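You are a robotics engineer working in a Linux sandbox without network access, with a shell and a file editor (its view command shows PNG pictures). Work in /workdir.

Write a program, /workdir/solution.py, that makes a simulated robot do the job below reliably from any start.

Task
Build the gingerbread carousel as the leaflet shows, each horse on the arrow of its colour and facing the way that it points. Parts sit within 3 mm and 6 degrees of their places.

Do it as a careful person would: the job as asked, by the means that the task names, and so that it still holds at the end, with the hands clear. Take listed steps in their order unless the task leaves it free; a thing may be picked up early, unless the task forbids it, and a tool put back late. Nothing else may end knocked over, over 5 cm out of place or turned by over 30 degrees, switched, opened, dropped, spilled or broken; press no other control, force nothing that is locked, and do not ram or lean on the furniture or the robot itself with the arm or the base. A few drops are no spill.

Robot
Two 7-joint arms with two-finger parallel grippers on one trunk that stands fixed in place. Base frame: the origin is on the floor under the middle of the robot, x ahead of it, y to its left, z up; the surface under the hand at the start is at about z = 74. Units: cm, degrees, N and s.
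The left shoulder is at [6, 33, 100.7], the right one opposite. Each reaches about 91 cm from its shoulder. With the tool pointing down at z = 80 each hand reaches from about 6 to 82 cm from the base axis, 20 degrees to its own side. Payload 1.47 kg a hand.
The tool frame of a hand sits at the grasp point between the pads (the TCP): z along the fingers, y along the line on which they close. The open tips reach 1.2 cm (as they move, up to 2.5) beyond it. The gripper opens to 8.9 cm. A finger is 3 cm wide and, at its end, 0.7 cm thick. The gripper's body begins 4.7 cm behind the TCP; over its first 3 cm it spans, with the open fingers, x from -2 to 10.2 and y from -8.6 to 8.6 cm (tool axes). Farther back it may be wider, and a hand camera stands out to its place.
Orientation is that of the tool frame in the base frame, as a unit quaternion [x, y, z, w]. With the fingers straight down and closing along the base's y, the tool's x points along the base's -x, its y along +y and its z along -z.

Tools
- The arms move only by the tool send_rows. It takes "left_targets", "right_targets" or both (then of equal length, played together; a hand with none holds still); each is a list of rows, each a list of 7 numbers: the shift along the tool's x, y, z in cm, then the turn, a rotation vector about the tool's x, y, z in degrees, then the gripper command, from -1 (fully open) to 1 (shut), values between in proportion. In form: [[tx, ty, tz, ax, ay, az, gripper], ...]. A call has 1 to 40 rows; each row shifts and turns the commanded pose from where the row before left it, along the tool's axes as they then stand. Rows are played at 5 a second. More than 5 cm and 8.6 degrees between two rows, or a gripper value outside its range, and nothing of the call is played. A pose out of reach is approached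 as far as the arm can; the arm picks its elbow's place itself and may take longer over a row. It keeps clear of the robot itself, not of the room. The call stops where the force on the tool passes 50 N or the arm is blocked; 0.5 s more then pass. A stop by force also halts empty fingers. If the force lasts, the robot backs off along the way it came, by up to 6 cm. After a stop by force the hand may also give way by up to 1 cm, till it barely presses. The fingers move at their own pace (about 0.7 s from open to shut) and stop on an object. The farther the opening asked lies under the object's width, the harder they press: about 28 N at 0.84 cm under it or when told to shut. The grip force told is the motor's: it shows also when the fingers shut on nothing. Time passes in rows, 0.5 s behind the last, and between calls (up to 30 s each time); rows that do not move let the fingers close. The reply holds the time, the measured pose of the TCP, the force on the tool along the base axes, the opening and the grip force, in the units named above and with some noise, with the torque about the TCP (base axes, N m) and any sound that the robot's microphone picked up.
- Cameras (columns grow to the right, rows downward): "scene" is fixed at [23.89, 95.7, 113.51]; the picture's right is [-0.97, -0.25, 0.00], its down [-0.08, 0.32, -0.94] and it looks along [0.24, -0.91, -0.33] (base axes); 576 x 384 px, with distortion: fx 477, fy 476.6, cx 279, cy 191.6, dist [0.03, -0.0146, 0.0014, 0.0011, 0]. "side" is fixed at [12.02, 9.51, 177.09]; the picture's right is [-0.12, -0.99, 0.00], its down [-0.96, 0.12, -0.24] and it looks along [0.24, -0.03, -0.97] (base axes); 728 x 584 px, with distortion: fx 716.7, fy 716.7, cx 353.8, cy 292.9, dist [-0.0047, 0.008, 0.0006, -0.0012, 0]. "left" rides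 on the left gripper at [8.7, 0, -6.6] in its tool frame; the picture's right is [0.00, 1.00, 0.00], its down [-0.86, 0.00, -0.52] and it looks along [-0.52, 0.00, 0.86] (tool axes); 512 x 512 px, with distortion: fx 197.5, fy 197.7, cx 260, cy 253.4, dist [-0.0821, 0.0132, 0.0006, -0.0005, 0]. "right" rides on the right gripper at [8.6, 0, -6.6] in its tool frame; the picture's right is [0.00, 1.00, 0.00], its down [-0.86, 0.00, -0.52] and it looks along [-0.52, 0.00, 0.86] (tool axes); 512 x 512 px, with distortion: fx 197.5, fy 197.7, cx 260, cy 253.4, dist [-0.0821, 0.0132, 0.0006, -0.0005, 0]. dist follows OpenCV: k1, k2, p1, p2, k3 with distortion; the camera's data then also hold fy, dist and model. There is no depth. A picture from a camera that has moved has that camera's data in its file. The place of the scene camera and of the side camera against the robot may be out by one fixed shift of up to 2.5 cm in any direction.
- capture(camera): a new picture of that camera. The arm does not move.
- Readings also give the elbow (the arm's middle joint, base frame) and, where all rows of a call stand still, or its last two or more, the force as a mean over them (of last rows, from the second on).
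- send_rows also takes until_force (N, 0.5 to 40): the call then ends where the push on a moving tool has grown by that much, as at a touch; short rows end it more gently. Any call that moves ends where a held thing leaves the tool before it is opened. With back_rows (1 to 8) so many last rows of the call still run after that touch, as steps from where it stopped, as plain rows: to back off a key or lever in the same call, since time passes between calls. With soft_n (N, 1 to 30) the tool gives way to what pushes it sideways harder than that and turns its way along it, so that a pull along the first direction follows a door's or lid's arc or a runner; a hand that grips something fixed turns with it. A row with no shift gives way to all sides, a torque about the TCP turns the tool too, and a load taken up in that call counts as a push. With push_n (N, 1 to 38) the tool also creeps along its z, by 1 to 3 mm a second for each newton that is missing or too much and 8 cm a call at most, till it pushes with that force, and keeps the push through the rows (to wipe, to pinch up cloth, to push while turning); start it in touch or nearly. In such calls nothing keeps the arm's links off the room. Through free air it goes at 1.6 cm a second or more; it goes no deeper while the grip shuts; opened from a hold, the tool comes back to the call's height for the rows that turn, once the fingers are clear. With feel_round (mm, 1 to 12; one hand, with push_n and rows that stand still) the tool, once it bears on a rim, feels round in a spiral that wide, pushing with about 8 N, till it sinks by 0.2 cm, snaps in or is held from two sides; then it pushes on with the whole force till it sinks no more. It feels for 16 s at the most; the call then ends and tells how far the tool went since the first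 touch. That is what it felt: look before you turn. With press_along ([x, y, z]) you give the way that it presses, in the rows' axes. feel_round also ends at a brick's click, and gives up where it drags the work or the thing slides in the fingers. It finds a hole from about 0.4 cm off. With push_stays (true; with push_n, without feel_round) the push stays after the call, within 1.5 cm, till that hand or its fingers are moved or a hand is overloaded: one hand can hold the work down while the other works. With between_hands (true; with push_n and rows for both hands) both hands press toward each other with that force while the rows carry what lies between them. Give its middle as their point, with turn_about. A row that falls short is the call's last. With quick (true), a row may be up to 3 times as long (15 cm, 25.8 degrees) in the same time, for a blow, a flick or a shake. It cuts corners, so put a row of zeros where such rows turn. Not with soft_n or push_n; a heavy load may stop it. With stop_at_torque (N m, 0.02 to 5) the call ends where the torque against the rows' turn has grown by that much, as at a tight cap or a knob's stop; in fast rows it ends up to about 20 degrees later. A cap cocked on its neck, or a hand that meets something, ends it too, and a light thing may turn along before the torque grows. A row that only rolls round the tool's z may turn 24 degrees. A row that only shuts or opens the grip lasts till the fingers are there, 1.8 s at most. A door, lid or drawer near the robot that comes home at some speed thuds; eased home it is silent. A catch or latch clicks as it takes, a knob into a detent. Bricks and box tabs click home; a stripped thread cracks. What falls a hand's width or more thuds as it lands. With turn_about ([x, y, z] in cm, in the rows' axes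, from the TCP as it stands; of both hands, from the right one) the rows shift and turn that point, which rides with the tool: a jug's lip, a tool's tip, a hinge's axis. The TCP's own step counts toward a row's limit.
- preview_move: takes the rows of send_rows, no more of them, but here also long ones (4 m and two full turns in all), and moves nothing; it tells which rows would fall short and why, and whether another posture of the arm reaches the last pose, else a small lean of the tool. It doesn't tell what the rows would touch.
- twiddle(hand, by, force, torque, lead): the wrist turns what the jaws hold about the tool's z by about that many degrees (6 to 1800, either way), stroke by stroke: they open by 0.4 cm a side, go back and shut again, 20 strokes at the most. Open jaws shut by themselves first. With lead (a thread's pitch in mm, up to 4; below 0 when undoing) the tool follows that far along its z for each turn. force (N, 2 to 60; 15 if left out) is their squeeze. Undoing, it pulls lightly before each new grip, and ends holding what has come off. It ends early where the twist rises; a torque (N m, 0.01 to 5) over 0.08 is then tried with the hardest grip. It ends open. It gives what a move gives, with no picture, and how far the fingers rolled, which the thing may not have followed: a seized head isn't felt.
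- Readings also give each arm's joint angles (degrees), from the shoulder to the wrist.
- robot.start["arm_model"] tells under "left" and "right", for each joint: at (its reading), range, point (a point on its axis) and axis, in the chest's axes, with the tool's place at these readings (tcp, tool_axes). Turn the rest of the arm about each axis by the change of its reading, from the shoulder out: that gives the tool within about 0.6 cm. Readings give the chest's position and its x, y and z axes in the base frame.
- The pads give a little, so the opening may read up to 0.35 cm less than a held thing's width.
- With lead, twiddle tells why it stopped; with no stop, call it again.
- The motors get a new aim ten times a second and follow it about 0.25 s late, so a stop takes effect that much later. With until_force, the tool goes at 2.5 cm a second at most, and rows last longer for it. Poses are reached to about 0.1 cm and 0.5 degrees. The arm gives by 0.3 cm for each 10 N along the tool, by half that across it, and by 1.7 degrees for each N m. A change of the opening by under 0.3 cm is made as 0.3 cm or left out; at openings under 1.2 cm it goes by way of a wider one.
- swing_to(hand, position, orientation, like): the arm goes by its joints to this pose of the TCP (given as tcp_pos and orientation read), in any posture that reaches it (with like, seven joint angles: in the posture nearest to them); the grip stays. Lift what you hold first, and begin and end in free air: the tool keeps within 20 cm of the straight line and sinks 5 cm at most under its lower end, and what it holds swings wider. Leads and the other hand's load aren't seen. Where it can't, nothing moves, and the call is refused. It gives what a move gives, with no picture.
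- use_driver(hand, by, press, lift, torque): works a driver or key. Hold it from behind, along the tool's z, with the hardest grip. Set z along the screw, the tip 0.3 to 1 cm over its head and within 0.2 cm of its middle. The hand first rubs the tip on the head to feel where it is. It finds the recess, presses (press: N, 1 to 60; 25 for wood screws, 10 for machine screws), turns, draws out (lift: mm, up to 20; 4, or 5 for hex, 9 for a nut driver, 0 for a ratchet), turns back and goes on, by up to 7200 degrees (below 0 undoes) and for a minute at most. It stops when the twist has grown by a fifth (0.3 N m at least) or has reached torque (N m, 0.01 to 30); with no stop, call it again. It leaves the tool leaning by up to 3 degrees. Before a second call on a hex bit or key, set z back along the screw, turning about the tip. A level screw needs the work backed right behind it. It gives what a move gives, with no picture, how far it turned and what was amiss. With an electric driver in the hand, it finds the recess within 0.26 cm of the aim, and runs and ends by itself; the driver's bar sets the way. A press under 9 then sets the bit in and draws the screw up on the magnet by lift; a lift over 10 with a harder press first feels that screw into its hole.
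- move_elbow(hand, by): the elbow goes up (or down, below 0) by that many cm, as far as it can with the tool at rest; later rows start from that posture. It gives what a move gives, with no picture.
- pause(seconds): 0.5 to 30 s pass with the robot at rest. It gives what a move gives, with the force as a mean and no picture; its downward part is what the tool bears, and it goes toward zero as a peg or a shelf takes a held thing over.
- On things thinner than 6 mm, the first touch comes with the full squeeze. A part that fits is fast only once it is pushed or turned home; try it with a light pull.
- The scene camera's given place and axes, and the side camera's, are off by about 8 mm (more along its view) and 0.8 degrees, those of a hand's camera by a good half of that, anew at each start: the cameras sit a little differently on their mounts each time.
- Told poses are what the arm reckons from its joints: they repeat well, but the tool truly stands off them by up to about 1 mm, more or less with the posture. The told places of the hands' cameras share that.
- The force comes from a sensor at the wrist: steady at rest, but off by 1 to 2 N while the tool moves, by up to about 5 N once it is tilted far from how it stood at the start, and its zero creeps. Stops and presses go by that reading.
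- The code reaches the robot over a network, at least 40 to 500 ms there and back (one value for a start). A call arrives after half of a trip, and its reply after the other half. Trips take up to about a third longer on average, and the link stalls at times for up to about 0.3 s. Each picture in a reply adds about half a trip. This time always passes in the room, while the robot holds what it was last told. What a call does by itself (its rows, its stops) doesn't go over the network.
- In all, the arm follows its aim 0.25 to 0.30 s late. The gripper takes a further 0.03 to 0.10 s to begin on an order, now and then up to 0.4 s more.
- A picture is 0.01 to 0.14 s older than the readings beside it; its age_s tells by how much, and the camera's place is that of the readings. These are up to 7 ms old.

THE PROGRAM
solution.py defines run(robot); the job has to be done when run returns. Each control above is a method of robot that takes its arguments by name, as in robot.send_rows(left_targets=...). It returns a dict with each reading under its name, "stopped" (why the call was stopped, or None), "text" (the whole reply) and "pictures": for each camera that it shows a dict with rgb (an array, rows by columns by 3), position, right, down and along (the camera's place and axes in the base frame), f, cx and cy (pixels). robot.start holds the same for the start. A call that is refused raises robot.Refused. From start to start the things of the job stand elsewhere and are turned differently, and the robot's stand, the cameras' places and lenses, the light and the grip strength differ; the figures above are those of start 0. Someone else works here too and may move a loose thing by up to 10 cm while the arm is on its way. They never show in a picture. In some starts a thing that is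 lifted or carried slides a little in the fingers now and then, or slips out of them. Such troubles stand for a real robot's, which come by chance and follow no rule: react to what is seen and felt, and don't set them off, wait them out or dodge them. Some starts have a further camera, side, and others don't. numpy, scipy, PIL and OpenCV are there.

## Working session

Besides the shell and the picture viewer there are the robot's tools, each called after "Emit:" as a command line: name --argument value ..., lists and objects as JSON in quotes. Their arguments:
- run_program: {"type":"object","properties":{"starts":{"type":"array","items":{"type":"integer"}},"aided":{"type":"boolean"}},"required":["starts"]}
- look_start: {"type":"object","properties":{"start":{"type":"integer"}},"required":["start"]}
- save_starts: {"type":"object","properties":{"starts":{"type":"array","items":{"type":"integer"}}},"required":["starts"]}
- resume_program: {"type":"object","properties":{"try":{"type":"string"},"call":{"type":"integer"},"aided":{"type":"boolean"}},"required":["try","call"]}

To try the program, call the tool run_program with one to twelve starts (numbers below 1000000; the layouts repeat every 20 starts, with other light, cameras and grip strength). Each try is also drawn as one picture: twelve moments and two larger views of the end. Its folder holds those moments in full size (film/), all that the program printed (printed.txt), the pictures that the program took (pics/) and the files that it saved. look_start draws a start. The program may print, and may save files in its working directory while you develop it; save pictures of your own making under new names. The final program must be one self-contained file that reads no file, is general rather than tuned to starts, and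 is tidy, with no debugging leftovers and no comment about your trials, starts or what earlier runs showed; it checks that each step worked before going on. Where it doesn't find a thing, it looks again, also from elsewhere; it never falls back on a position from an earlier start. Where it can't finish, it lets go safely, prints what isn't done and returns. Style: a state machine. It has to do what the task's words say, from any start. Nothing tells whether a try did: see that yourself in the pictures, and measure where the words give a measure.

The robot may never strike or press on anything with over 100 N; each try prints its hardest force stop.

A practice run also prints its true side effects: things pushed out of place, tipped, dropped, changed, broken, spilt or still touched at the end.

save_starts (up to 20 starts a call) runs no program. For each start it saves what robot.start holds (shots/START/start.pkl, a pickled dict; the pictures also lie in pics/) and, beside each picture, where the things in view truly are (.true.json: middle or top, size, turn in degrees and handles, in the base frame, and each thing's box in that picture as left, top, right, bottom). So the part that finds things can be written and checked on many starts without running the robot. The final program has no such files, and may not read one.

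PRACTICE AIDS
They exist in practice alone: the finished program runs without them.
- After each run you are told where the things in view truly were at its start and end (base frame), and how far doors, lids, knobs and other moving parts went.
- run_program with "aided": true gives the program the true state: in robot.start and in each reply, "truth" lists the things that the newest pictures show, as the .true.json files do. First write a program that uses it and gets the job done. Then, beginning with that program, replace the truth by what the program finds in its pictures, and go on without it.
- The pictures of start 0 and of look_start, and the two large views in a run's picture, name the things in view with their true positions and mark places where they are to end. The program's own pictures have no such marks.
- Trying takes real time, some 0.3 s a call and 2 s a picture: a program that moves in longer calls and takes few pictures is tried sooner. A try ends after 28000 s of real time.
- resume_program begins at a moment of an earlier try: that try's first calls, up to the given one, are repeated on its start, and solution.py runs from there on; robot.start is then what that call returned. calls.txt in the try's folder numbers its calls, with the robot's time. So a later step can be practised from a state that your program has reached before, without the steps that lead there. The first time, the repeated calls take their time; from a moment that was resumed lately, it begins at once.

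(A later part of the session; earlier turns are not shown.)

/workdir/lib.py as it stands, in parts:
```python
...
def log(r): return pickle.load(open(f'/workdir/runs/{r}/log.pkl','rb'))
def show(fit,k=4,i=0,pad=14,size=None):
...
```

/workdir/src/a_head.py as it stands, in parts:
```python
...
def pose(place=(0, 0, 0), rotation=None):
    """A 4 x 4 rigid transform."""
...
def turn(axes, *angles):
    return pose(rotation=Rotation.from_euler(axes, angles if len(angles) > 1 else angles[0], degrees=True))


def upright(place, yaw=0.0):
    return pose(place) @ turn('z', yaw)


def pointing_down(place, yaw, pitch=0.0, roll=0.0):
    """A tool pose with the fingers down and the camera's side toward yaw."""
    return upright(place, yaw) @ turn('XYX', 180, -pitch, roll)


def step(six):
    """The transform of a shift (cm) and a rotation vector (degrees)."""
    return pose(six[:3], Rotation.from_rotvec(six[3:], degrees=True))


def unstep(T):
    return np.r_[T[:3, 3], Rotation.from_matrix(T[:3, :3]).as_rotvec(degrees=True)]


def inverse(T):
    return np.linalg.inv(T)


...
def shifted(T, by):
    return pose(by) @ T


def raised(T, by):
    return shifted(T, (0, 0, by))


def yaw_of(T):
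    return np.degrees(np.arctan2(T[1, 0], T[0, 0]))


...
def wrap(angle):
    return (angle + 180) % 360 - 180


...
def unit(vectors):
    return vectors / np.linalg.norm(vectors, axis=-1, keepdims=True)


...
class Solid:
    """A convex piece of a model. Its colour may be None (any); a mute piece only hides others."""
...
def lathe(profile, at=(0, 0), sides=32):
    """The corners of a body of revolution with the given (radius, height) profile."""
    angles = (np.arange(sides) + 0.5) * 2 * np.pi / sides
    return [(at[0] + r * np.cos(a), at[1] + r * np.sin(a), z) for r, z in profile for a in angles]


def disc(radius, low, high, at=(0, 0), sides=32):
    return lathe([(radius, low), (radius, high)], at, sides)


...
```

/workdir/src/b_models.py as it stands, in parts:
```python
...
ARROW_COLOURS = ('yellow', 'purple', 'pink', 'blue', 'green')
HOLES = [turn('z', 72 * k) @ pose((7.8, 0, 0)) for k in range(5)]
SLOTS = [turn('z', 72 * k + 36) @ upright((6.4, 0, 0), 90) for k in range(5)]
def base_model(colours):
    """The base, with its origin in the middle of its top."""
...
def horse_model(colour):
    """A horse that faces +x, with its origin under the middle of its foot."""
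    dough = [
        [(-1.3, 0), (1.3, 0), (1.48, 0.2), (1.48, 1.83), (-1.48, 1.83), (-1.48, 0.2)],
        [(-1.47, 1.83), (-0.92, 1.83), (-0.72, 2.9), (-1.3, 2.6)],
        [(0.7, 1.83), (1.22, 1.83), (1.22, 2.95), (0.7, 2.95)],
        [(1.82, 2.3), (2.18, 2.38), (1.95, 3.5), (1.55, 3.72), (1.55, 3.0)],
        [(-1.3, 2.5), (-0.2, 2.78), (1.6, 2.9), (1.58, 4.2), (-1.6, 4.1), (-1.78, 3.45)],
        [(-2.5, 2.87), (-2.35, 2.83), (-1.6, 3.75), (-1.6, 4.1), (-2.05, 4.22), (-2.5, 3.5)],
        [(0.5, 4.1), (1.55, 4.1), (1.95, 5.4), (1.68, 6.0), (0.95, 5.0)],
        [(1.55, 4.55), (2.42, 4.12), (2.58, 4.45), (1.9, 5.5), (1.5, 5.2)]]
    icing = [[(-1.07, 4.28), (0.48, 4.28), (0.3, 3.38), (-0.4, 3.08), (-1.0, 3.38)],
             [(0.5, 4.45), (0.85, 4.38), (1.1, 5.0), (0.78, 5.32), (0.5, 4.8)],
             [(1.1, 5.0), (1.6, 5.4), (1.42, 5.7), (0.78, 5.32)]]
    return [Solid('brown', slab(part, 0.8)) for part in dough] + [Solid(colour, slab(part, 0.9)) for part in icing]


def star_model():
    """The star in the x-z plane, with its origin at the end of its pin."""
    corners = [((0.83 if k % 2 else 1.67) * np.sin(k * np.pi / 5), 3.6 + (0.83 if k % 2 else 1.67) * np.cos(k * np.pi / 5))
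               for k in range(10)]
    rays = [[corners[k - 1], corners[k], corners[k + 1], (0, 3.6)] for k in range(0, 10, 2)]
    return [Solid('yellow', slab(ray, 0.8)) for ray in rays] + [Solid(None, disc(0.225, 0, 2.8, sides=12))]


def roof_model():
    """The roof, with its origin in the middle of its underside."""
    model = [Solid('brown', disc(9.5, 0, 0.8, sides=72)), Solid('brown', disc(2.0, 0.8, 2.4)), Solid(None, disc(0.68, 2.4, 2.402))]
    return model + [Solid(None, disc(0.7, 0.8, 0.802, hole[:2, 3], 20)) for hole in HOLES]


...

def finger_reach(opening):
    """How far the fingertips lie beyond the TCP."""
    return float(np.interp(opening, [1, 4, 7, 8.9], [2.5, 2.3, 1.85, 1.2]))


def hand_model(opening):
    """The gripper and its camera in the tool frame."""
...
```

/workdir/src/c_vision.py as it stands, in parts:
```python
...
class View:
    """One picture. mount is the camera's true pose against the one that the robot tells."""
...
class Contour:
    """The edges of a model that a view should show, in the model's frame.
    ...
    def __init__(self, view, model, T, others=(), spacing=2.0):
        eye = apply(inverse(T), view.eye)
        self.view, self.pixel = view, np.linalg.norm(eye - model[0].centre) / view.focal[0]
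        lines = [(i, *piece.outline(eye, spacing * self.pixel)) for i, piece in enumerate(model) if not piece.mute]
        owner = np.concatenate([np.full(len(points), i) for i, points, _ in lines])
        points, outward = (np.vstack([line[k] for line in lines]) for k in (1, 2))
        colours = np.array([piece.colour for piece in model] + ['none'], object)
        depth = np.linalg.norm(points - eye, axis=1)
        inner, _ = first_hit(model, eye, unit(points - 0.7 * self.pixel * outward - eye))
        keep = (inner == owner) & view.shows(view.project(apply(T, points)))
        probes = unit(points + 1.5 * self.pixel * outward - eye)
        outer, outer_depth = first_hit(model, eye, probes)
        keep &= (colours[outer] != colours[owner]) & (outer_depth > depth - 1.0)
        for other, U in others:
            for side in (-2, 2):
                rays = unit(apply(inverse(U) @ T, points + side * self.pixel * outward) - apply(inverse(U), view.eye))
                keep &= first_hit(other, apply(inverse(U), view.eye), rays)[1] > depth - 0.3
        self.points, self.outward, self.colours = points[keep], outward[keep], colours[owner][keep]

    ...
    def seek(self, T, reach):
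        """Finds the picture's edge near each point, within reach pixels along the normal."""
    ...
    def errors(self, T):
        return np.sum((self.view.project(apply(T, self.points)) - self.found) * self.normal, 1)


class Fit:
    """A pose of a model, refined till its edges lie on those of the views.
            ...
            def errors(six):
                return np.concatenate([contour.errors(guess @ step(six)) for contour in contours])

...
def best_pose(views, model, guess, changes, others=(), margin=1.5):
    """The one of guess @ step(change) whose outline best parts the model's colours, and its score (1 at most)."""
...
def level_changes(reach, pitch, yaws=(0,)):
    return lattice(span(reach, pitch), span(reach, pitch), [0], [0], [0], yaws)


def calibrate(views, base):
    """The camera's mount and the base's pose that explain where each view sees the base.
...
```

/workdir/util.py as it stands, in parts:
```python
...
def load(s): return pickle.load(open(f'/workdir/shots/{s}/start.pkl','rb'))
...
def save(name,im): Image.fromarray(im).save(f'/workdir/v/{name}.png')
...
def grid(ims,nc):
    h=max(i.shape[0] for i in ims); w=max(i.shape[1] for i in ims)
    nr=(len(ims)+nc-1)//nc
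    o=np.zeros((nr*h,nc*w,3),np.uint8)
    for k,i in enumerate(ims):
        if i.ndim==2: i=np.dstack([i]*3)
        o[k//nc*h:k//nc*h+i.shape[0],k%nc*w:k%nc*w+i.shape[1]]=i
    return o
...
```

View /workdir/v/b.png

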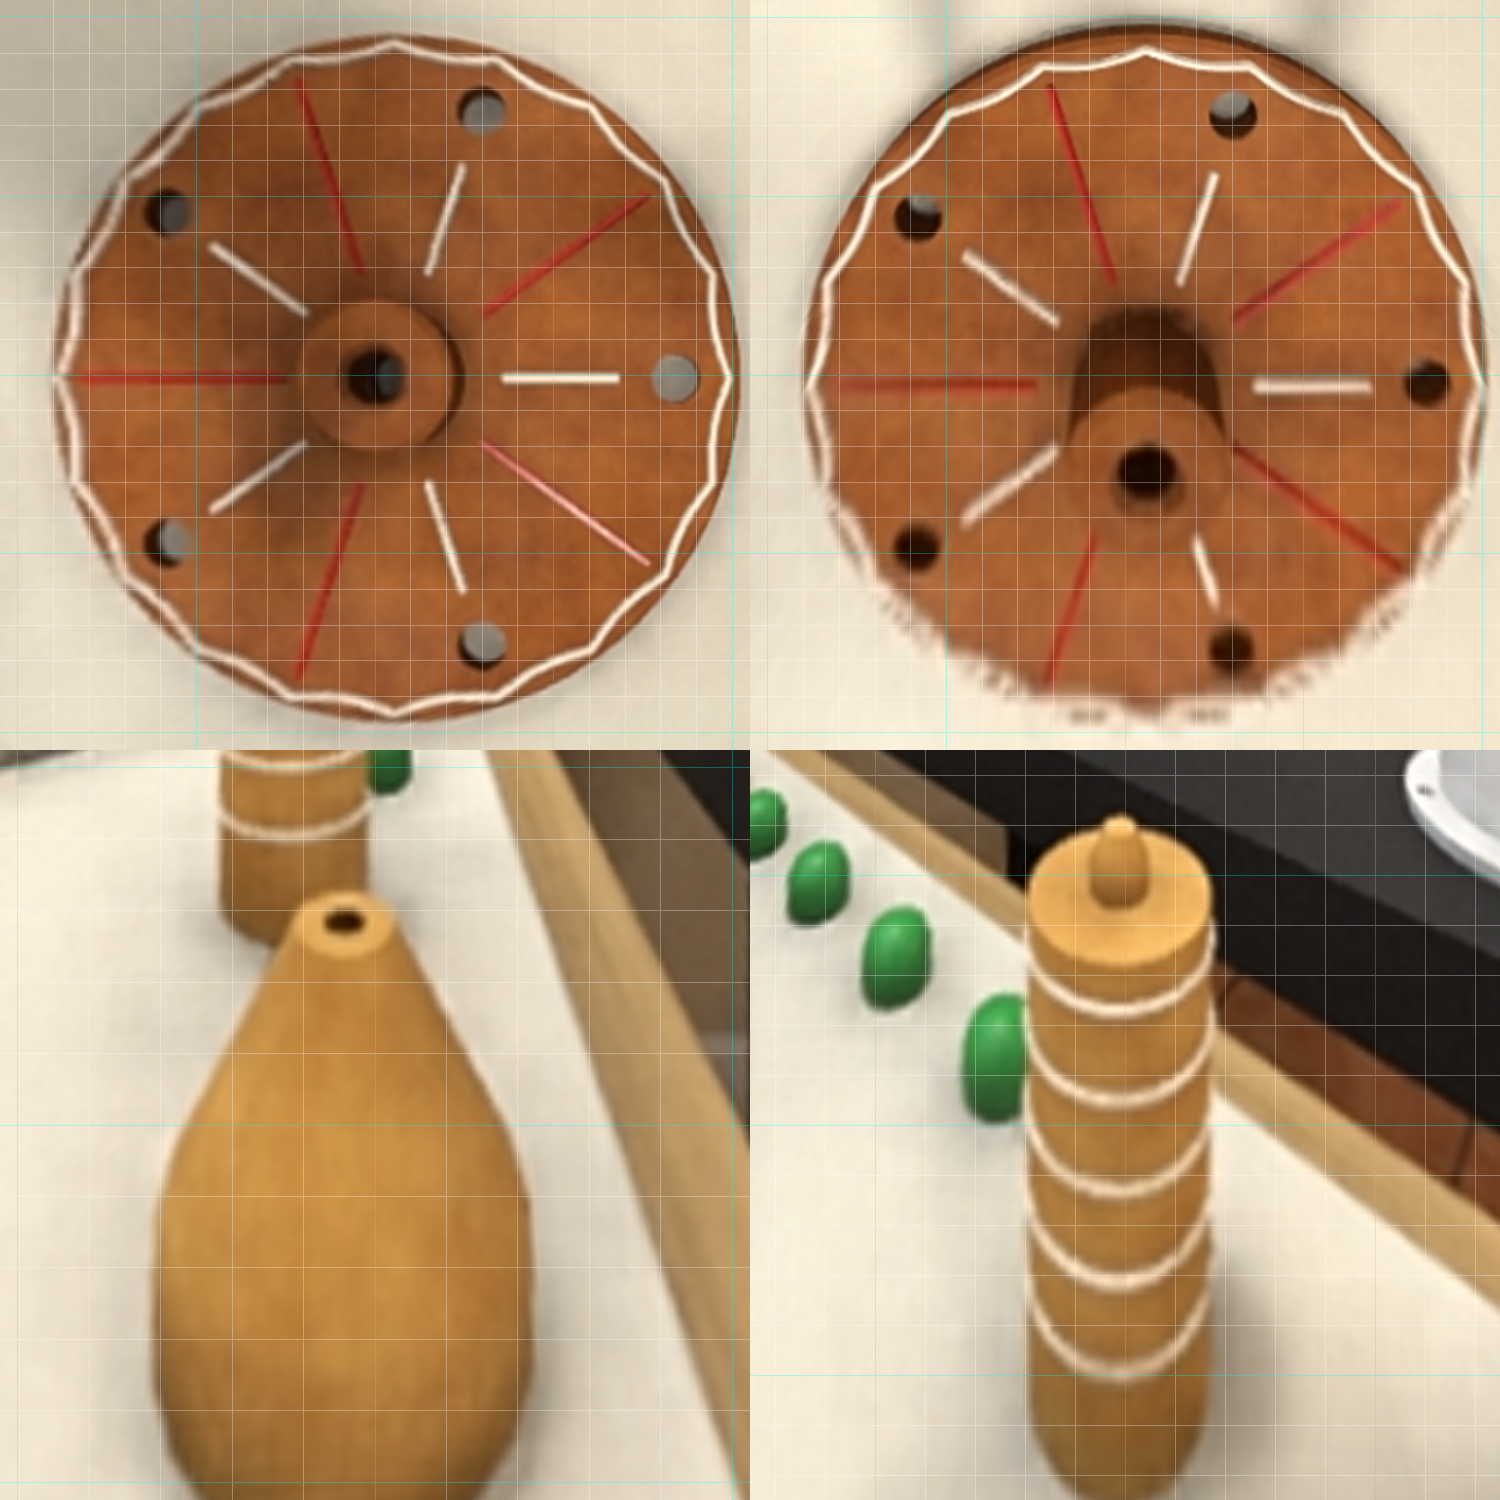

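```bash
cd /workdir && sed -i 's/probes = unit(points + 1.5 \* self.pixel \* outward - eye)/probes = unit(points + 0.7 * self.pixel * outward - eye)/' src/c_vision.py && cat > shape.py <<'E'
from lib import *
cal=pickle.load(open('cal8.pkl','rb'))
L8=log('008_start0');L3=log('003_start0');L4=log('004_start0');L5=log('005_start0');L2=log('002_start0')
def V(p,s=0): return View(p,cal[s,p['cam']][0])
def line(a,b,w,z0,z1):
    a,b=np.array(a),np.array(b); n=unit((b-a)[::-1]*[1,-1])*w/2
    return [(*(p+s*n),z) for p in(a,b) for s in(-1,1) for z in(z0,z1)]
def pol(r,a): return r*np.cos(np.radians(a)),r*np.sin(np.radians(a))
def roof(x):
    R,t,rc,rm,w,hz,hr,hh,hole,s0,s1,ih=x
    m=[Solid('brown',disc(R,0,t,sides=72)),Solid('brown',disc(hr,t,hz)),Solid(None,disc(hh,hz,hz+.002))]
    m+=[Solid(None,disc(hole,t,t+.002,h[:2,3],20)) for h in HOLES]
    m+=[Solid('white',line(pol(s0,a),pol(s1,a),w,t,t+ih)) for a in range(0,360,72)]
    m+=[Solid('white',line(pol(rc,a),pol(rm,a+d),w,t,t+ih)) for a in range(0,360,18) for d in(-9,9)]
    return m
def column(x):
    r,H,z0,dz,w,rr,pr,p1,p2,ch=x
    zs=[z0+dz*k for k in range(5)]
    m=[Solid('tan',lathe([(r-ch,0),(r,ch),(r,zs[0]-w/2)]))]
    for a,b in zip(zs,zs[1:]+[H+w/2]): m+=[Solid('white',disc(rr,a-w/2,a+w/2)),Solid('tan',disc(r,a+w/2,b-w/2))]
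    return m+[Solid('tan',lathe([(pr,H),(pr,p1),(.3,p2)],sides=16))]
def cone(x):
    r,z1,r2,z2,r3,H,h=x
    return [Solid('tan',lathe([(r,0),(r,z1),(r2,z2),(r3,H)])),Solid('dark',disc(h,H,H+.002,sides=12))]
def stick(x):
    r,H,ch=x
    return [Solid('candy',lathe([(r,1.7),(r,H-ch),(r-ch,H)],sides=24))]
def tune(name,make,x,views,at,h='left',slack=(.3,.3,0,0,0,0),steps=(.12,.06,.03,.015),fixed=()):
    B=cal[0,h][1]; T=B@pose(at); x=np.array(x,float)
    def cost(x,fits):
        tot=0;n=0;m=make(x)
        for v,f in zip(views,fits):
            c=Contour(v,m,f.pose); c.seek(f.pose,2); e=c.errors(f.pose); tot+=np.sum(c.weight*np.exp(-e**2/2/.6**2)); n+=len(e)
        return -tot/n
    for st in steps:
        T=Fit(views,make(x),T,slack).pose
        fits=[Fit([v],make(x),T,(.04,.04,.02,0,0,.1*(slack[5]>0)),reaches=(2,1.5)) for v in views]
        c=cost(x,fits)
        for i in range(len(x)):
            if i in fixed: continue
            for sg in(1,-1):
                for _ in range(5):
                    y=x.copy(); y[i]+=sg*st
                    try: cy=cost(y,fits)
                    except Exception: break
                    if cy<c: x,c=y,cy
                    else: break
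        print(name,st,round(c,3),x,(inverse(B)@T)[:3,3],[round(f.support,2) for f in fits],flush=True)
    return [show(f,size=380) for f in fits]
if __name__=='__main__':
  if sys.argv[1]=='a':
    ims=tune('cone',cone,[2.6,1.8,2.4,2.5,.7,5.7,.29],[V(p) for p in(L3[19],L3[20],L8[9],L8[14])],(-15.6,26,-3))
    ims+=tune('col',column,[1.8,9.4,2.5,1.5,.16,1.85,.58,10.3,10.8,.2],[V(p) for p in(L3[21],L5[15],L8[9],L8[13])],(-14.5,16.5,-3))
    ims+=tune('stick',stick,[.48,11.6,.1],[V(p) for p in(L3[31],L3[32],L8[6],L8[1])],(-11.5,-30.8,-1.6),'right')
    save('b',grid(ims,4))
  else:
    ims=tune('roof',roof,[9.6,.8,9.35,9.03,.2,2.4,2,.72,.68,3,6.3,.1],[V(p) for p in L3[15:19]],(.55,29.95,-3),slack=(.3,.3,0,0,0,2),steps=(.08,.04,.02))
    save('c',grid(ims,4))
E
export OMP_NUM_THREADS=1 OPENBLAS_NUM_THREADS=1; (python shape.py a > a.txt 2>&1 &  python shape.py b > b.txt 2>&1; wait); cat a.txt b.txt
```

```text
cone 0.12 -0.858 [2.6  1.92 2.4  2.5  0.7  5.7  0.29] [-15.544  25.929  -3.   ] [np.float32(0.96), np.float32(0.97), np.float32(0.75), np.float32(0.91)]
cone 0.06 -0.854 [2.6  1.92 2.4  2.5  0.7  5.7  0.29] [-15.539  25.932  -3.   ] [np.float32(0.96), np.float32(1.0), np.float32(0.71), np.float32(0.93)]
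cone 0.03 -0.86 [2.6  1.92 2.4  2.47 0.7  5.73 0.29] [-15.539  25.932  -3.   ] [np.float32(0.96), np.float32(1.0), np.float32(0.71), np.float32(0.93)]
cone 0.015 -0.864 [2.6   1.92  2.415 2.425 0.7   5.745 0.275] [-15.539  25.932  -3.   ] [np.float32(0.96), np.float32(1.0), np.float32(0.73), np.float32(0.93)]
col 0.12 -0.615 [ 1.8   9.64  2.62  1.5   0.28  1.85  0.58 10.3  10.8   0.08] [-14.612  16.379  -3.   ] [np.float32(0.49), np.float32(0.71), np.float32(0.73), np.float32(0.5)]
col 0.06 -0.681 [ 1.8   9.64  2.68  1.5   0.28  1.91  0.46 10.3  10.86  0.08] [-14.573  16.461  -3.   ] [np.float32(0.64), np.float32(0.78), np.float32(0.75), np.float32(0.84)]
col 0.03 -0.718 [ 1.8   9.64  2.68  1.53  0.25  1.94  0.49 10.3  10.86  0.08] [-14.578  16.466  -3.   ] [np.float32(0.63), np.float32(0.84), np.float32(0.8), np.float32(0.77)]
col 0.015 -0.741 [ 1.8    9.61   2.68   1.53   0.25   1.925  0.49  10.3   10.86   0.08 ] [-14.57   16.468  -3.   ] [np.float32(0.71), np.float32(0.84), np.float32(0.81), np.float32(0.79)]
stick 0.12 -0.559 [ 0.48 11.6   0.1 ] [-11.505 -30.843  -1.6  ] [np.float32(0.58), np.float32(0.73), np.float32(0.48), np.float32(0.56)]
stick 0.06 -0.559 [ 0.48 11.6   0.1 ] [-11.506 -30.843  -1.6  ] [np.float32(0.58), np.float32(0.72), np.float32(0.48), np.float32(0.56)]
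stick 0.03 -0.559 [ 0.48 11.6   0.1 ] [-11.506 -30.843  -1.6  ] [np.float32(0.58), np.float32(0.72), np.float32(0.48), np.float32(0.56)]
stick 0.015 -0.57 [ 0.48  11.615  0.1  ] [-11.506 -30.843  -1.6  ] [np.float32(0.58), np.float32(0.72), np.float32(0.48), np.float32(0.56)]
roof 0.08 -0.79 [9.68 0.8  9.35 9.03 0.2  2.4  2.16 0.72 0.68 3.08 6.22 0.1 ] [ 0.597 29.882 -3.   ] [np.float32(0.86), np.float32(0.86), np.float32(0.88), np.float32(0.75)]
roof 0.04 -0.83 [9.68 0.8  9.35 9.03 0.2  2.4  2.16 0.72 0.64 3.04 6.26 0.14] [ 0.592 29.852 -3.   ] [np.float32(0.9), np.float32(0.92), np.float32(0.92), np.float32(0.77)]
roof 0.02 -0.832 [9.66 0.8  9.35 9.03 0.2  2.42 2.14 0.72 0.64 3.06 6.26 0.14] [ 0.595 29.847 -3.   ] [np.float32(0.91), np.float32(0.92), np.float32(0.92), np.float32(0.78)]
```

```bash
cd /workdir && python - <<'E'
import re
s=open('src/b_models.py').read()
a=s.index('def roof_model'); b=s.index('def finger_reach')
s=s[:a]+'''def piping(start, end):
    """A line of white icing on the roof, between two (radius, angle) places."""
    a, b = (radius * np.array([np.cos(np.radians(angle)), np.sin(np.radians(angle))]) for radius, angle in (start, end))
    side = 0.1 * unit(b - a)[::-1] * [1, -1]
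    return Solid('white', [(*corner, z) for corner in (a - side, a + side, b - side, b + side) for z in (0.8, 0.94)])


def roof_model():
    """The roof, with its origin in the middle of its underside."""
    model = [Solid('brown', disc(9.65, 0, 0.8, sides=72)), Solid('brown', disc(2.05, 0.8, 2.4)), Solid(None, disc(0.72, 2.4, 2.402))]
    model += [Solid(None, disc(0.65, 0.8, 0.802, hole[:2, 3], 20)) for hole in HOLES]
    model += [piping((3.05, angle), (6.25, angle)) for angle in range(0, 360, 72)]
    return model + [piping((9.35, angle), (9.03, angle + half)) for angle in range(0, 360, 18) for half in (-9, 9)]


def column_model():
    model = [Solid('tan', lathe([(1.68, 0), (1.8, 0.15), (1.8, 2.55)]))]
    for ring in 2.68 + 1.53 * np.arange(5):
        model += [Solid('white', disc(1.91, ring - 0.125, ring + 0.125)), Solid('tan', disc(1.8, ring + 0.125, min(ring + 1.405, 9.6)))]
    return model + [Solid('tan', lathe([(0.55, 9.6), (0.55, 10.3), (0.3, 10.8)], sides=16))]


STICK = [Solid('candy', lathe([(0.4, 0), (0.49, 0.1), (0.49, 11.5), (0.4, 11.6)], sides=24))]
GUMDROP = [Solid('green', lathe([(1.11, 0), (1.11, 1.2), (0.87, 1.85), (0.4, 2.14), (0.05, 2.19)]))]
CONE = [Solid('tan', lathe([(2.6, 0), (2.6, 1.9), (2.41, 2.45), (0.7, 5.74)])), Solid('dark', disc(0.28, 5.74, 5.742, sides=12))]
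STAR, ROOF, COLUMN = star_model(), roof_model(), column_model()


'''+s[b:]
s=s.replace("[(-1.3, 2.5), (-0.2, 2.78), (1.6, 2.9), (1.58, 4.2), (-1.6, 4.1), (-1.78, 3.45)],","[(-0.72, 2.9), (-0.2, 2.78), (1.6, 2.9), (1.58, 4.2), (-1.6, 4.1), (-1.78, 3.45)],")
s=s.replace("[(-1.47, 1.83), (-0.92, 1.83), (-0.72, 2.9), (-1.3, 2.6)],","[(-1.47, 1.83), (-0.92, 1.83), (-0.72, 2.9), (-1.3, 2.5)],\n        [(-1.3, 2.5), (-0.72, 2.9), (-1.78, 3.45)],")
s=s.replace("(1.95, 5.4), (1.68, 6.0), (0.95, 5.0)]","(1.95, 5.4), (1.68, 5.9), (0.95, 5.0)]")
open('src/b_models.py','w').write(s)
E
cat > src/d_motion.py <<'E'
# ------------------------------------------------------------------------------------ motion

def joint_chain(model, angles):
    """The elbow's place and the tool's pose, in the chest's frame, at these joint angles."""
    axes = unit(np.array(model['axis'], float))
    turns = Rotation.from_rotvec(axes * (np.asarray(angles) - model['at'])[:, None], degrees=True).as_matrix()
    R, shift, joints = np.eye(3), np.zeros(3), []
    for point, joint_turn in zip(np.array(model['point'], float), turns):
        joints.append(R @ point + shift)
        shift, R = shift + R @ (point - joint_turn @ point), R @ joint_turn
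    return joints[3], R @ model['tcp'] + shift, R @ np.array(model['tool_axes']).T


class Arm:
    """One arm with its gripper and camera. readings is shared by both arms."""

    def __init__(self, robot, side, readings):
        self.robot, self.side, self.readings = robot, side, readings
        self.sign = 1 if side == 'left' else -1
        self.model = robot.start['arm_model'][side]
        self.chest = np.array(readings['chest position'], float)
        self.shoulder = pose(self.chest + self.model['point'][1])
        self.mount = np.eye(4)
        self.aim = self.tool
        self.asked = FULL_OPENING

    @property
    def tool(self):
        return pose(self.readings[self.side + '_tcp_pos'], Rotation.from_quat(self.readings[self.side + '_orientation']))

    @property
    def opening(self):
        return self.readings[self.side + '_opening']

    @property
    def squeeze(self):
        return self.readings[self.side + '_grip_force']

    @property
    def force(self):
        return np.array(self.readings[self.side + '_force'])

    def heading(self, T):
        offset = T[:2, 3] - self.shoulder[:2, 3]
        return np.degrees(np.arctan2(offset[1], offset[0]))

    def note(self, reply):
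        """Keeps a reply's readings. True if its move ran to the end."""
        self.readings.update(reply)
        miss = unstep(inverse(self.aim) @ self.tool)
        if reply['stopped'] or np.linalg.norm(miss[:3]) > 0.6 or np.linalg.norm(miss[3:]) > 2.5:
            self.aim = self.tool
            return False
        return True

    def posture(self, goal):
        """Joint angles for the pose, with the elbow up and no farther out than the shoulder."""
        heading = self.heading(goal)
        usual = np.array([-self.sign * heading, 0, 0, 115, 0, 65, -self.sign * np.clip(wrap(heading - yaw_of(goal)), -165, 165)])
        low, high = np.array(self.model['range'], float).T + [[3], [-3]]
        low[0], high[0] = -85, 85

        def errors(angles):
            elbow, place, axes = joint_chain(self.model, angles)
            twist = Rotation.from_matrix(goal[:3, :3].T @ axes).as_rotvec()
            outward = max(0, self.sign * (elbow[1] - self.model['point'][1][1]) + 3) if self.side == 'right' else 0
            return np.r_[place + self.chest - goal[:3, 3], 30 * twist, 0.002 * (angles - usual)[[0, 2]], 0.15 * outward]

        return least_squares(errors, np.clip(usual, low + 1, high - 1), bounds=(low, high)).x

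    def swing(self, goal):
        """Goes by the joints through free air."""
        reply = self.robot.swing_to(hand=self.side, position=goal[:3, 3].tolist(), like=self.posture(goal).tolist(),
                                    orientation=Rotation.from_matrix(goal[:3, :3]).as_quat().tolist())
        self.aim = goal
        return self.note(reply)

    def move(self, *legs, **guards):
        """Goes along straight lines; each leg is a (pose, cm per row) pair. True if nothing stopped it."""
        rows = []
        for goal, pace in legs:
            start = self.aim
            shift, twist = goal[:3, 3] - start[:3, 3], unstep(inverse(start) @ goal)[3:]
            count = int(np.ceil(max(np.linalg.norm(shift) / pace, np.linalg.norm(twist) / 8, 1)))
            for k in range(count):
                axes = (start @ step(np.r_[0, 0, 0, twist * k / count]))[:3, :3]
                rows.append([*(axes.T @ shift / count), *(twist / count), 1 - 2 * self.asked / FULL_OPENING])
            self.aim = goal
        for first in range(0, len(rows), 40):
            reply = self.robot.send_rows(**{self.side + '_targets': np.array(rows[first:first + 40]).tolist()}, **guards)
            if reply['stopped']:
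                break
        return self.note(reply)

    def grip(self, opening):
        self.asked = min(opening, FULL_OPENING)
        return self.move((self.aim, 1))

    def look(self):
        view = View(self.robot.capture(camera=self.side)['pictures'][self.side], self.mount)
        view.tool, view.hand = self.tool, (hand_model(self.opening), self.tool)
        return view


FULL_OPENING = 8.9


E
cat > dev.py <<'E'
import pickle, time
np.set_printoptions(precision=3,suppress=True,linewidth=220)
class Logged:
    def __init__(s,r): s.r=r; s.start=r.start; s.Refused=r.Refused; s.log=[]; s.last=r.start; s.tag=''; s.n=0; s.t0=time.time(); s.lines=[]
    def __getattr__(s,name):
        def call(**kw):
            s.n+=1
            out=getattr(s.r,name)(**kw)
            if name=='capture':
                p=dict(out['pictures'][kw['camera']]); p.update(tag=s.tag,cam=kw['camera'],n=s.n,read={k:v for k,v in s.last.items() if k not in('pictures','arm_model')}); s.log.append(p)
            elif 't' in out:
                s.last=out; h=kw.get('hand') or ('left' if 'left_targets' in kw else 'right')
                extra={k:v for k,v in kw.items() if k in('until_force','push_n','soft_n','feel_round')}
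                s.lines.append(f"#{s.n} t{out['t']:.1f} [{s.tag}] {name} {h} {len(kw.get(h+'_targets',[]))} {extra or ''} {out[h+'_tcp_pos']} F{out[h+'_force']} o{out[h+'_opening']} g{out[h+'_grip_force']} {out['stopped'] or ''} {[l for l in out['text'].split(chr(10)) if 'heard' in l or 'felt' in l] or ''}")
            return out
        return call
    def say(s,*a): s.lines.append('   '+' '.join(map(str,a)))
    def dump(s):
        pickle.dump(s.log,open('log.pkl','wb')); open('trace.txt','w').write('\n'.join(s.lines)+'\n')
E
cat > e8.py <<'E'
RACK=lambda h,T:([Solid(None,box((-3,3),(-3,3),(-1,h)))],T)
def run(robot):
    r=Logged(robot)
    try: go(r)
    finally: r.dump()
def go(r):
    rd=dict(r.start); R=Arm(r,'right',rd); L=Arm(r,'left',rd); BASE=base_model(ARROW_COLOURS)
    t=[t for t in r.start['truth'] if 'base' in t['name']][0]; B=upright(np.array(t['centre'])+[0,0,1.5],t['yaw']+90)
    L.swing(pointing_down([35,max(45,B[1,3]+40),108],0))
    A=R; head=A.heading(B); u=unit((B[:3,3]-A.shoulder[:3,3])*[1,1,0]); V=[]; r.tag='cal'
    for dy,pitch,roll,back,z in((-120,0,0,6,20),(-50,0,25,6,20),(0,-12,0,12,23),(50,0,-25,6,20),(110,0,0,8,19),(160,25,0,0,20)):
        T=pointing_down((0,0,0),head-A.sign*dy,pitch,-roll*A.sign); aim=T[:3,:3]@[-.25,0,.97]
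        A.swing(shifted(T,B[:3,3]-aim*(z+6.6)/-aim[2]-T[:3,:3]@[8.7,0,-6.6]-u*back)); v=A.look()
        T,sc=best_pose([v],BASE,B,level_changes(1.6,.2),margin=2); V.append((v,Fit([v],BASE,T,[1,1,1,2,2,2],reaches=(4,2.5,1.5,1.5))))
    A.mount,B,res=calibrate(V,B); r.say('cal',unstep(A.mount),B[:3,3],res)
    placed=[]
    def pick(model,G,sunk,hold,top,opening,ask,yaw,slack,lift):
        A.swing(pointing_down(G[:3,3]+[0,0,max(top+6,16)],yaw)); A.asked=opening
        A.move((pointing_down(G[:3,3]+[0,0,top+4],yaw),3)); v=A.look(); oth=[v.hand,RACK(sunk,G)]
        T,sc=best_pose([v],model,G,level_changes(.4,.1),oth); f=Fit([v],model,T,slack,oth); r.say('found',sc,f.support,(inverse(G)@f.pose)[:3,3],f.change)
        P=f.pose; A.move((pointing_down(P[:3,3]+[0,0,top+3],yaw),1),(pointing_down(P[:3,3]+[0,0,hold],yaw),1.))
        A.grip(ask); grasp=inverse(A.tool)@P; r.say('grasp',unstep(grasp)[:3])
        A.move((raised(A.aim,2),.5),(raised(A.aim,lift),3)); return grasp
    def measure(model,grasp,slack):
        nonlocal B
        v=A.look(); f=Fit([v],model,v.tool@grasp,slack,[v.hand]); fb=Fit([v],BASE,B,(.3,.3,.05,.15,.15,.5),[v.hand,(model,f.pose)]+placed)
        r.say('held',round(f.support,2),f.count,f.change,'base',round(fb.support,2),fb.count,fb.change)
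        return f.pose,fb.pose,v
    def probe(model,grasp,seat,slack,offsets,yaw,rounds):
        G=pointing_down((0,0,0),yaw)@grasp
        goal=shifted(pointing_down((0,0,0),yaw),(B@seat)[:3,3]-G[:3,3])
        A.swing(raised(goal,11)); A.move((raised(goal,1.5),2))
        for off in offsets:
            P,b,v=measure(model,grasp,slack); S=b@seat; g=inverse(v.tool)@P
            want=S[:3,3]+upright((0,0,0),yaw)[:3,:3]@[*off,0]
            dy=0 if rounds else wrap(yaw_of(S)-yaw_of(P))
            D=pose(want)@turn('z',dy)@pose(-P[:3,3]); goal=D@A.aim
            A.move((raised(goal,.9),.5),(raised(goal,.3),.3))
            e0=(inverse(upright(S[:3,3],yaw))@A.tool@g)[:3,3]
            A.move((raised(goal,-2.2),.15),until_force=3)
            e1=(inverse(upright(S[:3,3],yaw))@A.tool@g)[:3,3]
            r.say('PROBE',off,'dy',round(dy,2),'above',e0,'end',e1,'F',A.force)
            if off is offsets[-1]: break
            A.move((raised(A.aim,1.5-e1[2]),.5))
        A.grip(2.2); A.move((raised(A.aim,13),2)); placed.append((model,raised(S,-1.6)))
        v=A.look(); f=Fit([v],model,raised(S,e1[2]),(.1,.1,.3,2,2,0),[v.hand,(BASE,B)]); r.say('after',f.support,f.change)
    r.tag='horse'; H=horse_model('blue'); G=B@pose((3,-17.6,-2.4))
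    g=pick(H,G,1.0,5.6,6,2.0,.72,yaw_of(G),(.3,.3,.03,0,0,1),14)
    probe(H,g,SLOTS[3],(.1,.05,.1,.5,1,.5),[(0,0),(0,.05),(0,-.05),(0,.1),(0,-.1),(0,.16),(0,-.16),(.15,0),(-.15,0),(0.,0.)],yaw_of(B@SLOTS[3]),False)
    r.tag='stick'; G=B@pose((-11.5,-21.6,-1.6))
    g=pick(STICK,G,1.7,10.2,11.6,2.2,.74,0,(.3,.3,.03,0,0,0),12)
    probe(STICK,g,HOLES[4],(.1,.1,.05,.5,.5,0),[(0,0),(0,.05),(0,-.05),(0,.1),(0,-.1),(0,.16),(0,-.16),(.1,0),(-.1,0),(.2,0),(-.2,0),(0.,0.)],0,True)
E
cat src/*.py dev.py e8.py > solution.py; python -c "
import pickle;d=pickle.load(open('/workdir/shots/0/start.pkl','rb'));print(d.keys());print(d['arm_model']['right']['point'])"
```

```text
dict_keys(['stopped', 'text', 't', 'left_tcp_pos', 'left_orientation', 'left_force', 'left_wrist_torque', 'left_opening', 'left_grip_force', 'left_joint angles', 'left_elbow', 'right_tcp_pos', 'right_orientation', 'right_force', 'right_wrist_torque', 'right_opening', 'right_grip_force', 'right_joint angles', 'right_elbow', 'chest position', 'chest axes', 'pictures', 'arm_model'])
[[6.0, -33.0, 0.0], [6.0, -33.0, 0.0], [2.86, -36.16, 28.96], [7.4, -33.64, 29.73], [37.97, -16.37, 29.41], [37.97, -16.37, 29.41], [44.55, -12.57, 19.7]]
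```

Emit:
run_program --starts '[7]' --aided true

```text
start 7: the program ran to its end; ended at 210 s after 121 calls; force stops 0; side effects: none; picture: runs/009_start7/film.png
truly, at the start (base frame, cm): gingerbread base middle [48.1, 4.8, 76.9], turned -89.0 degrees; pink gingerbread horse middle [51.7, -28.4, 79.0], turned -179.0 degrees; blue gingerbread horse middle [51.4, -12.8, 79.0], turned 1.0 degrees; green gingerbread horse middle [51.8, -33.6, 79.0], turned 1.0 degrees; yellow gingerbread horse middle [51.5, -18.0, 79.0], turned -179.0 degrees; purple gingerbread horse middle [51.6, -23.2, 79.0], turned 1.0 degrees; wafer column middle [33.4, 21.0, 80.8], turned -89.0 degrees; candy stick middle [37.0, -17.0, 82.6], turned -89.0 degrees; gumdrop middle [31.3, 14.9, 76.5], turned -89.0 degrees; candy stick middle [37.1, -21.6, 82.6], turned -89.0 degrees; gumdrop middle [31.4, 9.7, 76.5], turned -89.0 degrees; candy stick middle [37.2, -26.2, 82.6], turned -89.0 degrees; gumdrop middle [31.5, 4.5, 76.5], turned -89.0 degrees; candy stick middle [37.2, -30.8, 82.6], turned -89.0 degrees; gumdrop middle [31.5, -0.7, 76.5], turned -89.0 degrees; candy stick middle [37.3, -35.4, 82.6], turned -89.0 degrees
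truly, at the end (base frame, cm): gingerbread base middle [48.1, 4.8, 76.9], turned -89.0 degrees; pink gingerbread horse middle [51.7, -28.4, 79.0], turned -179.0 degrees; blue gingerbread horse middle [46.3, -1.3, 79.8], turned -16.0 degrees; green gingerbread horse middle [51.8, -33.6, 79.0], turned 1.0 degrees; yellow gingerbread horse middle [51.5, -18.0, 79.0], turned -179.0 degrees; purple gingerbread horse middle [51.6, -23.2, 79.0], turned 1.0 degrees; wafer column middle [33.4, 21.0, 80.8], turned -89.0 degrees; candy stick middle [45.8, -7.8, 75.9], turned -93.0 degrees; gumdrop middle [31.3, 14.9, 76.5], turned -89.0 degrees; candy stick middle [37.1, -21.6, 82.6], turned -89.0 degrees; gumdrop middle [31.4, 9.7, 76.5], turned -89.0 degrees; candy stick middle [37.2, -26.2, 82.6], turned -89.0 degrees; gumdrop middle [31.5, 4.5, 76.5], turned -89.0 degrees; candy stick middle [37.2, -30.8, 82.6], turned -89.0 degrees; gumdrop middle [31.5, -0.7, 76.5], turned -89.0 degrees; candy stick middle [37.3, -35.4, 82.6], turned -89.0 degrees
```

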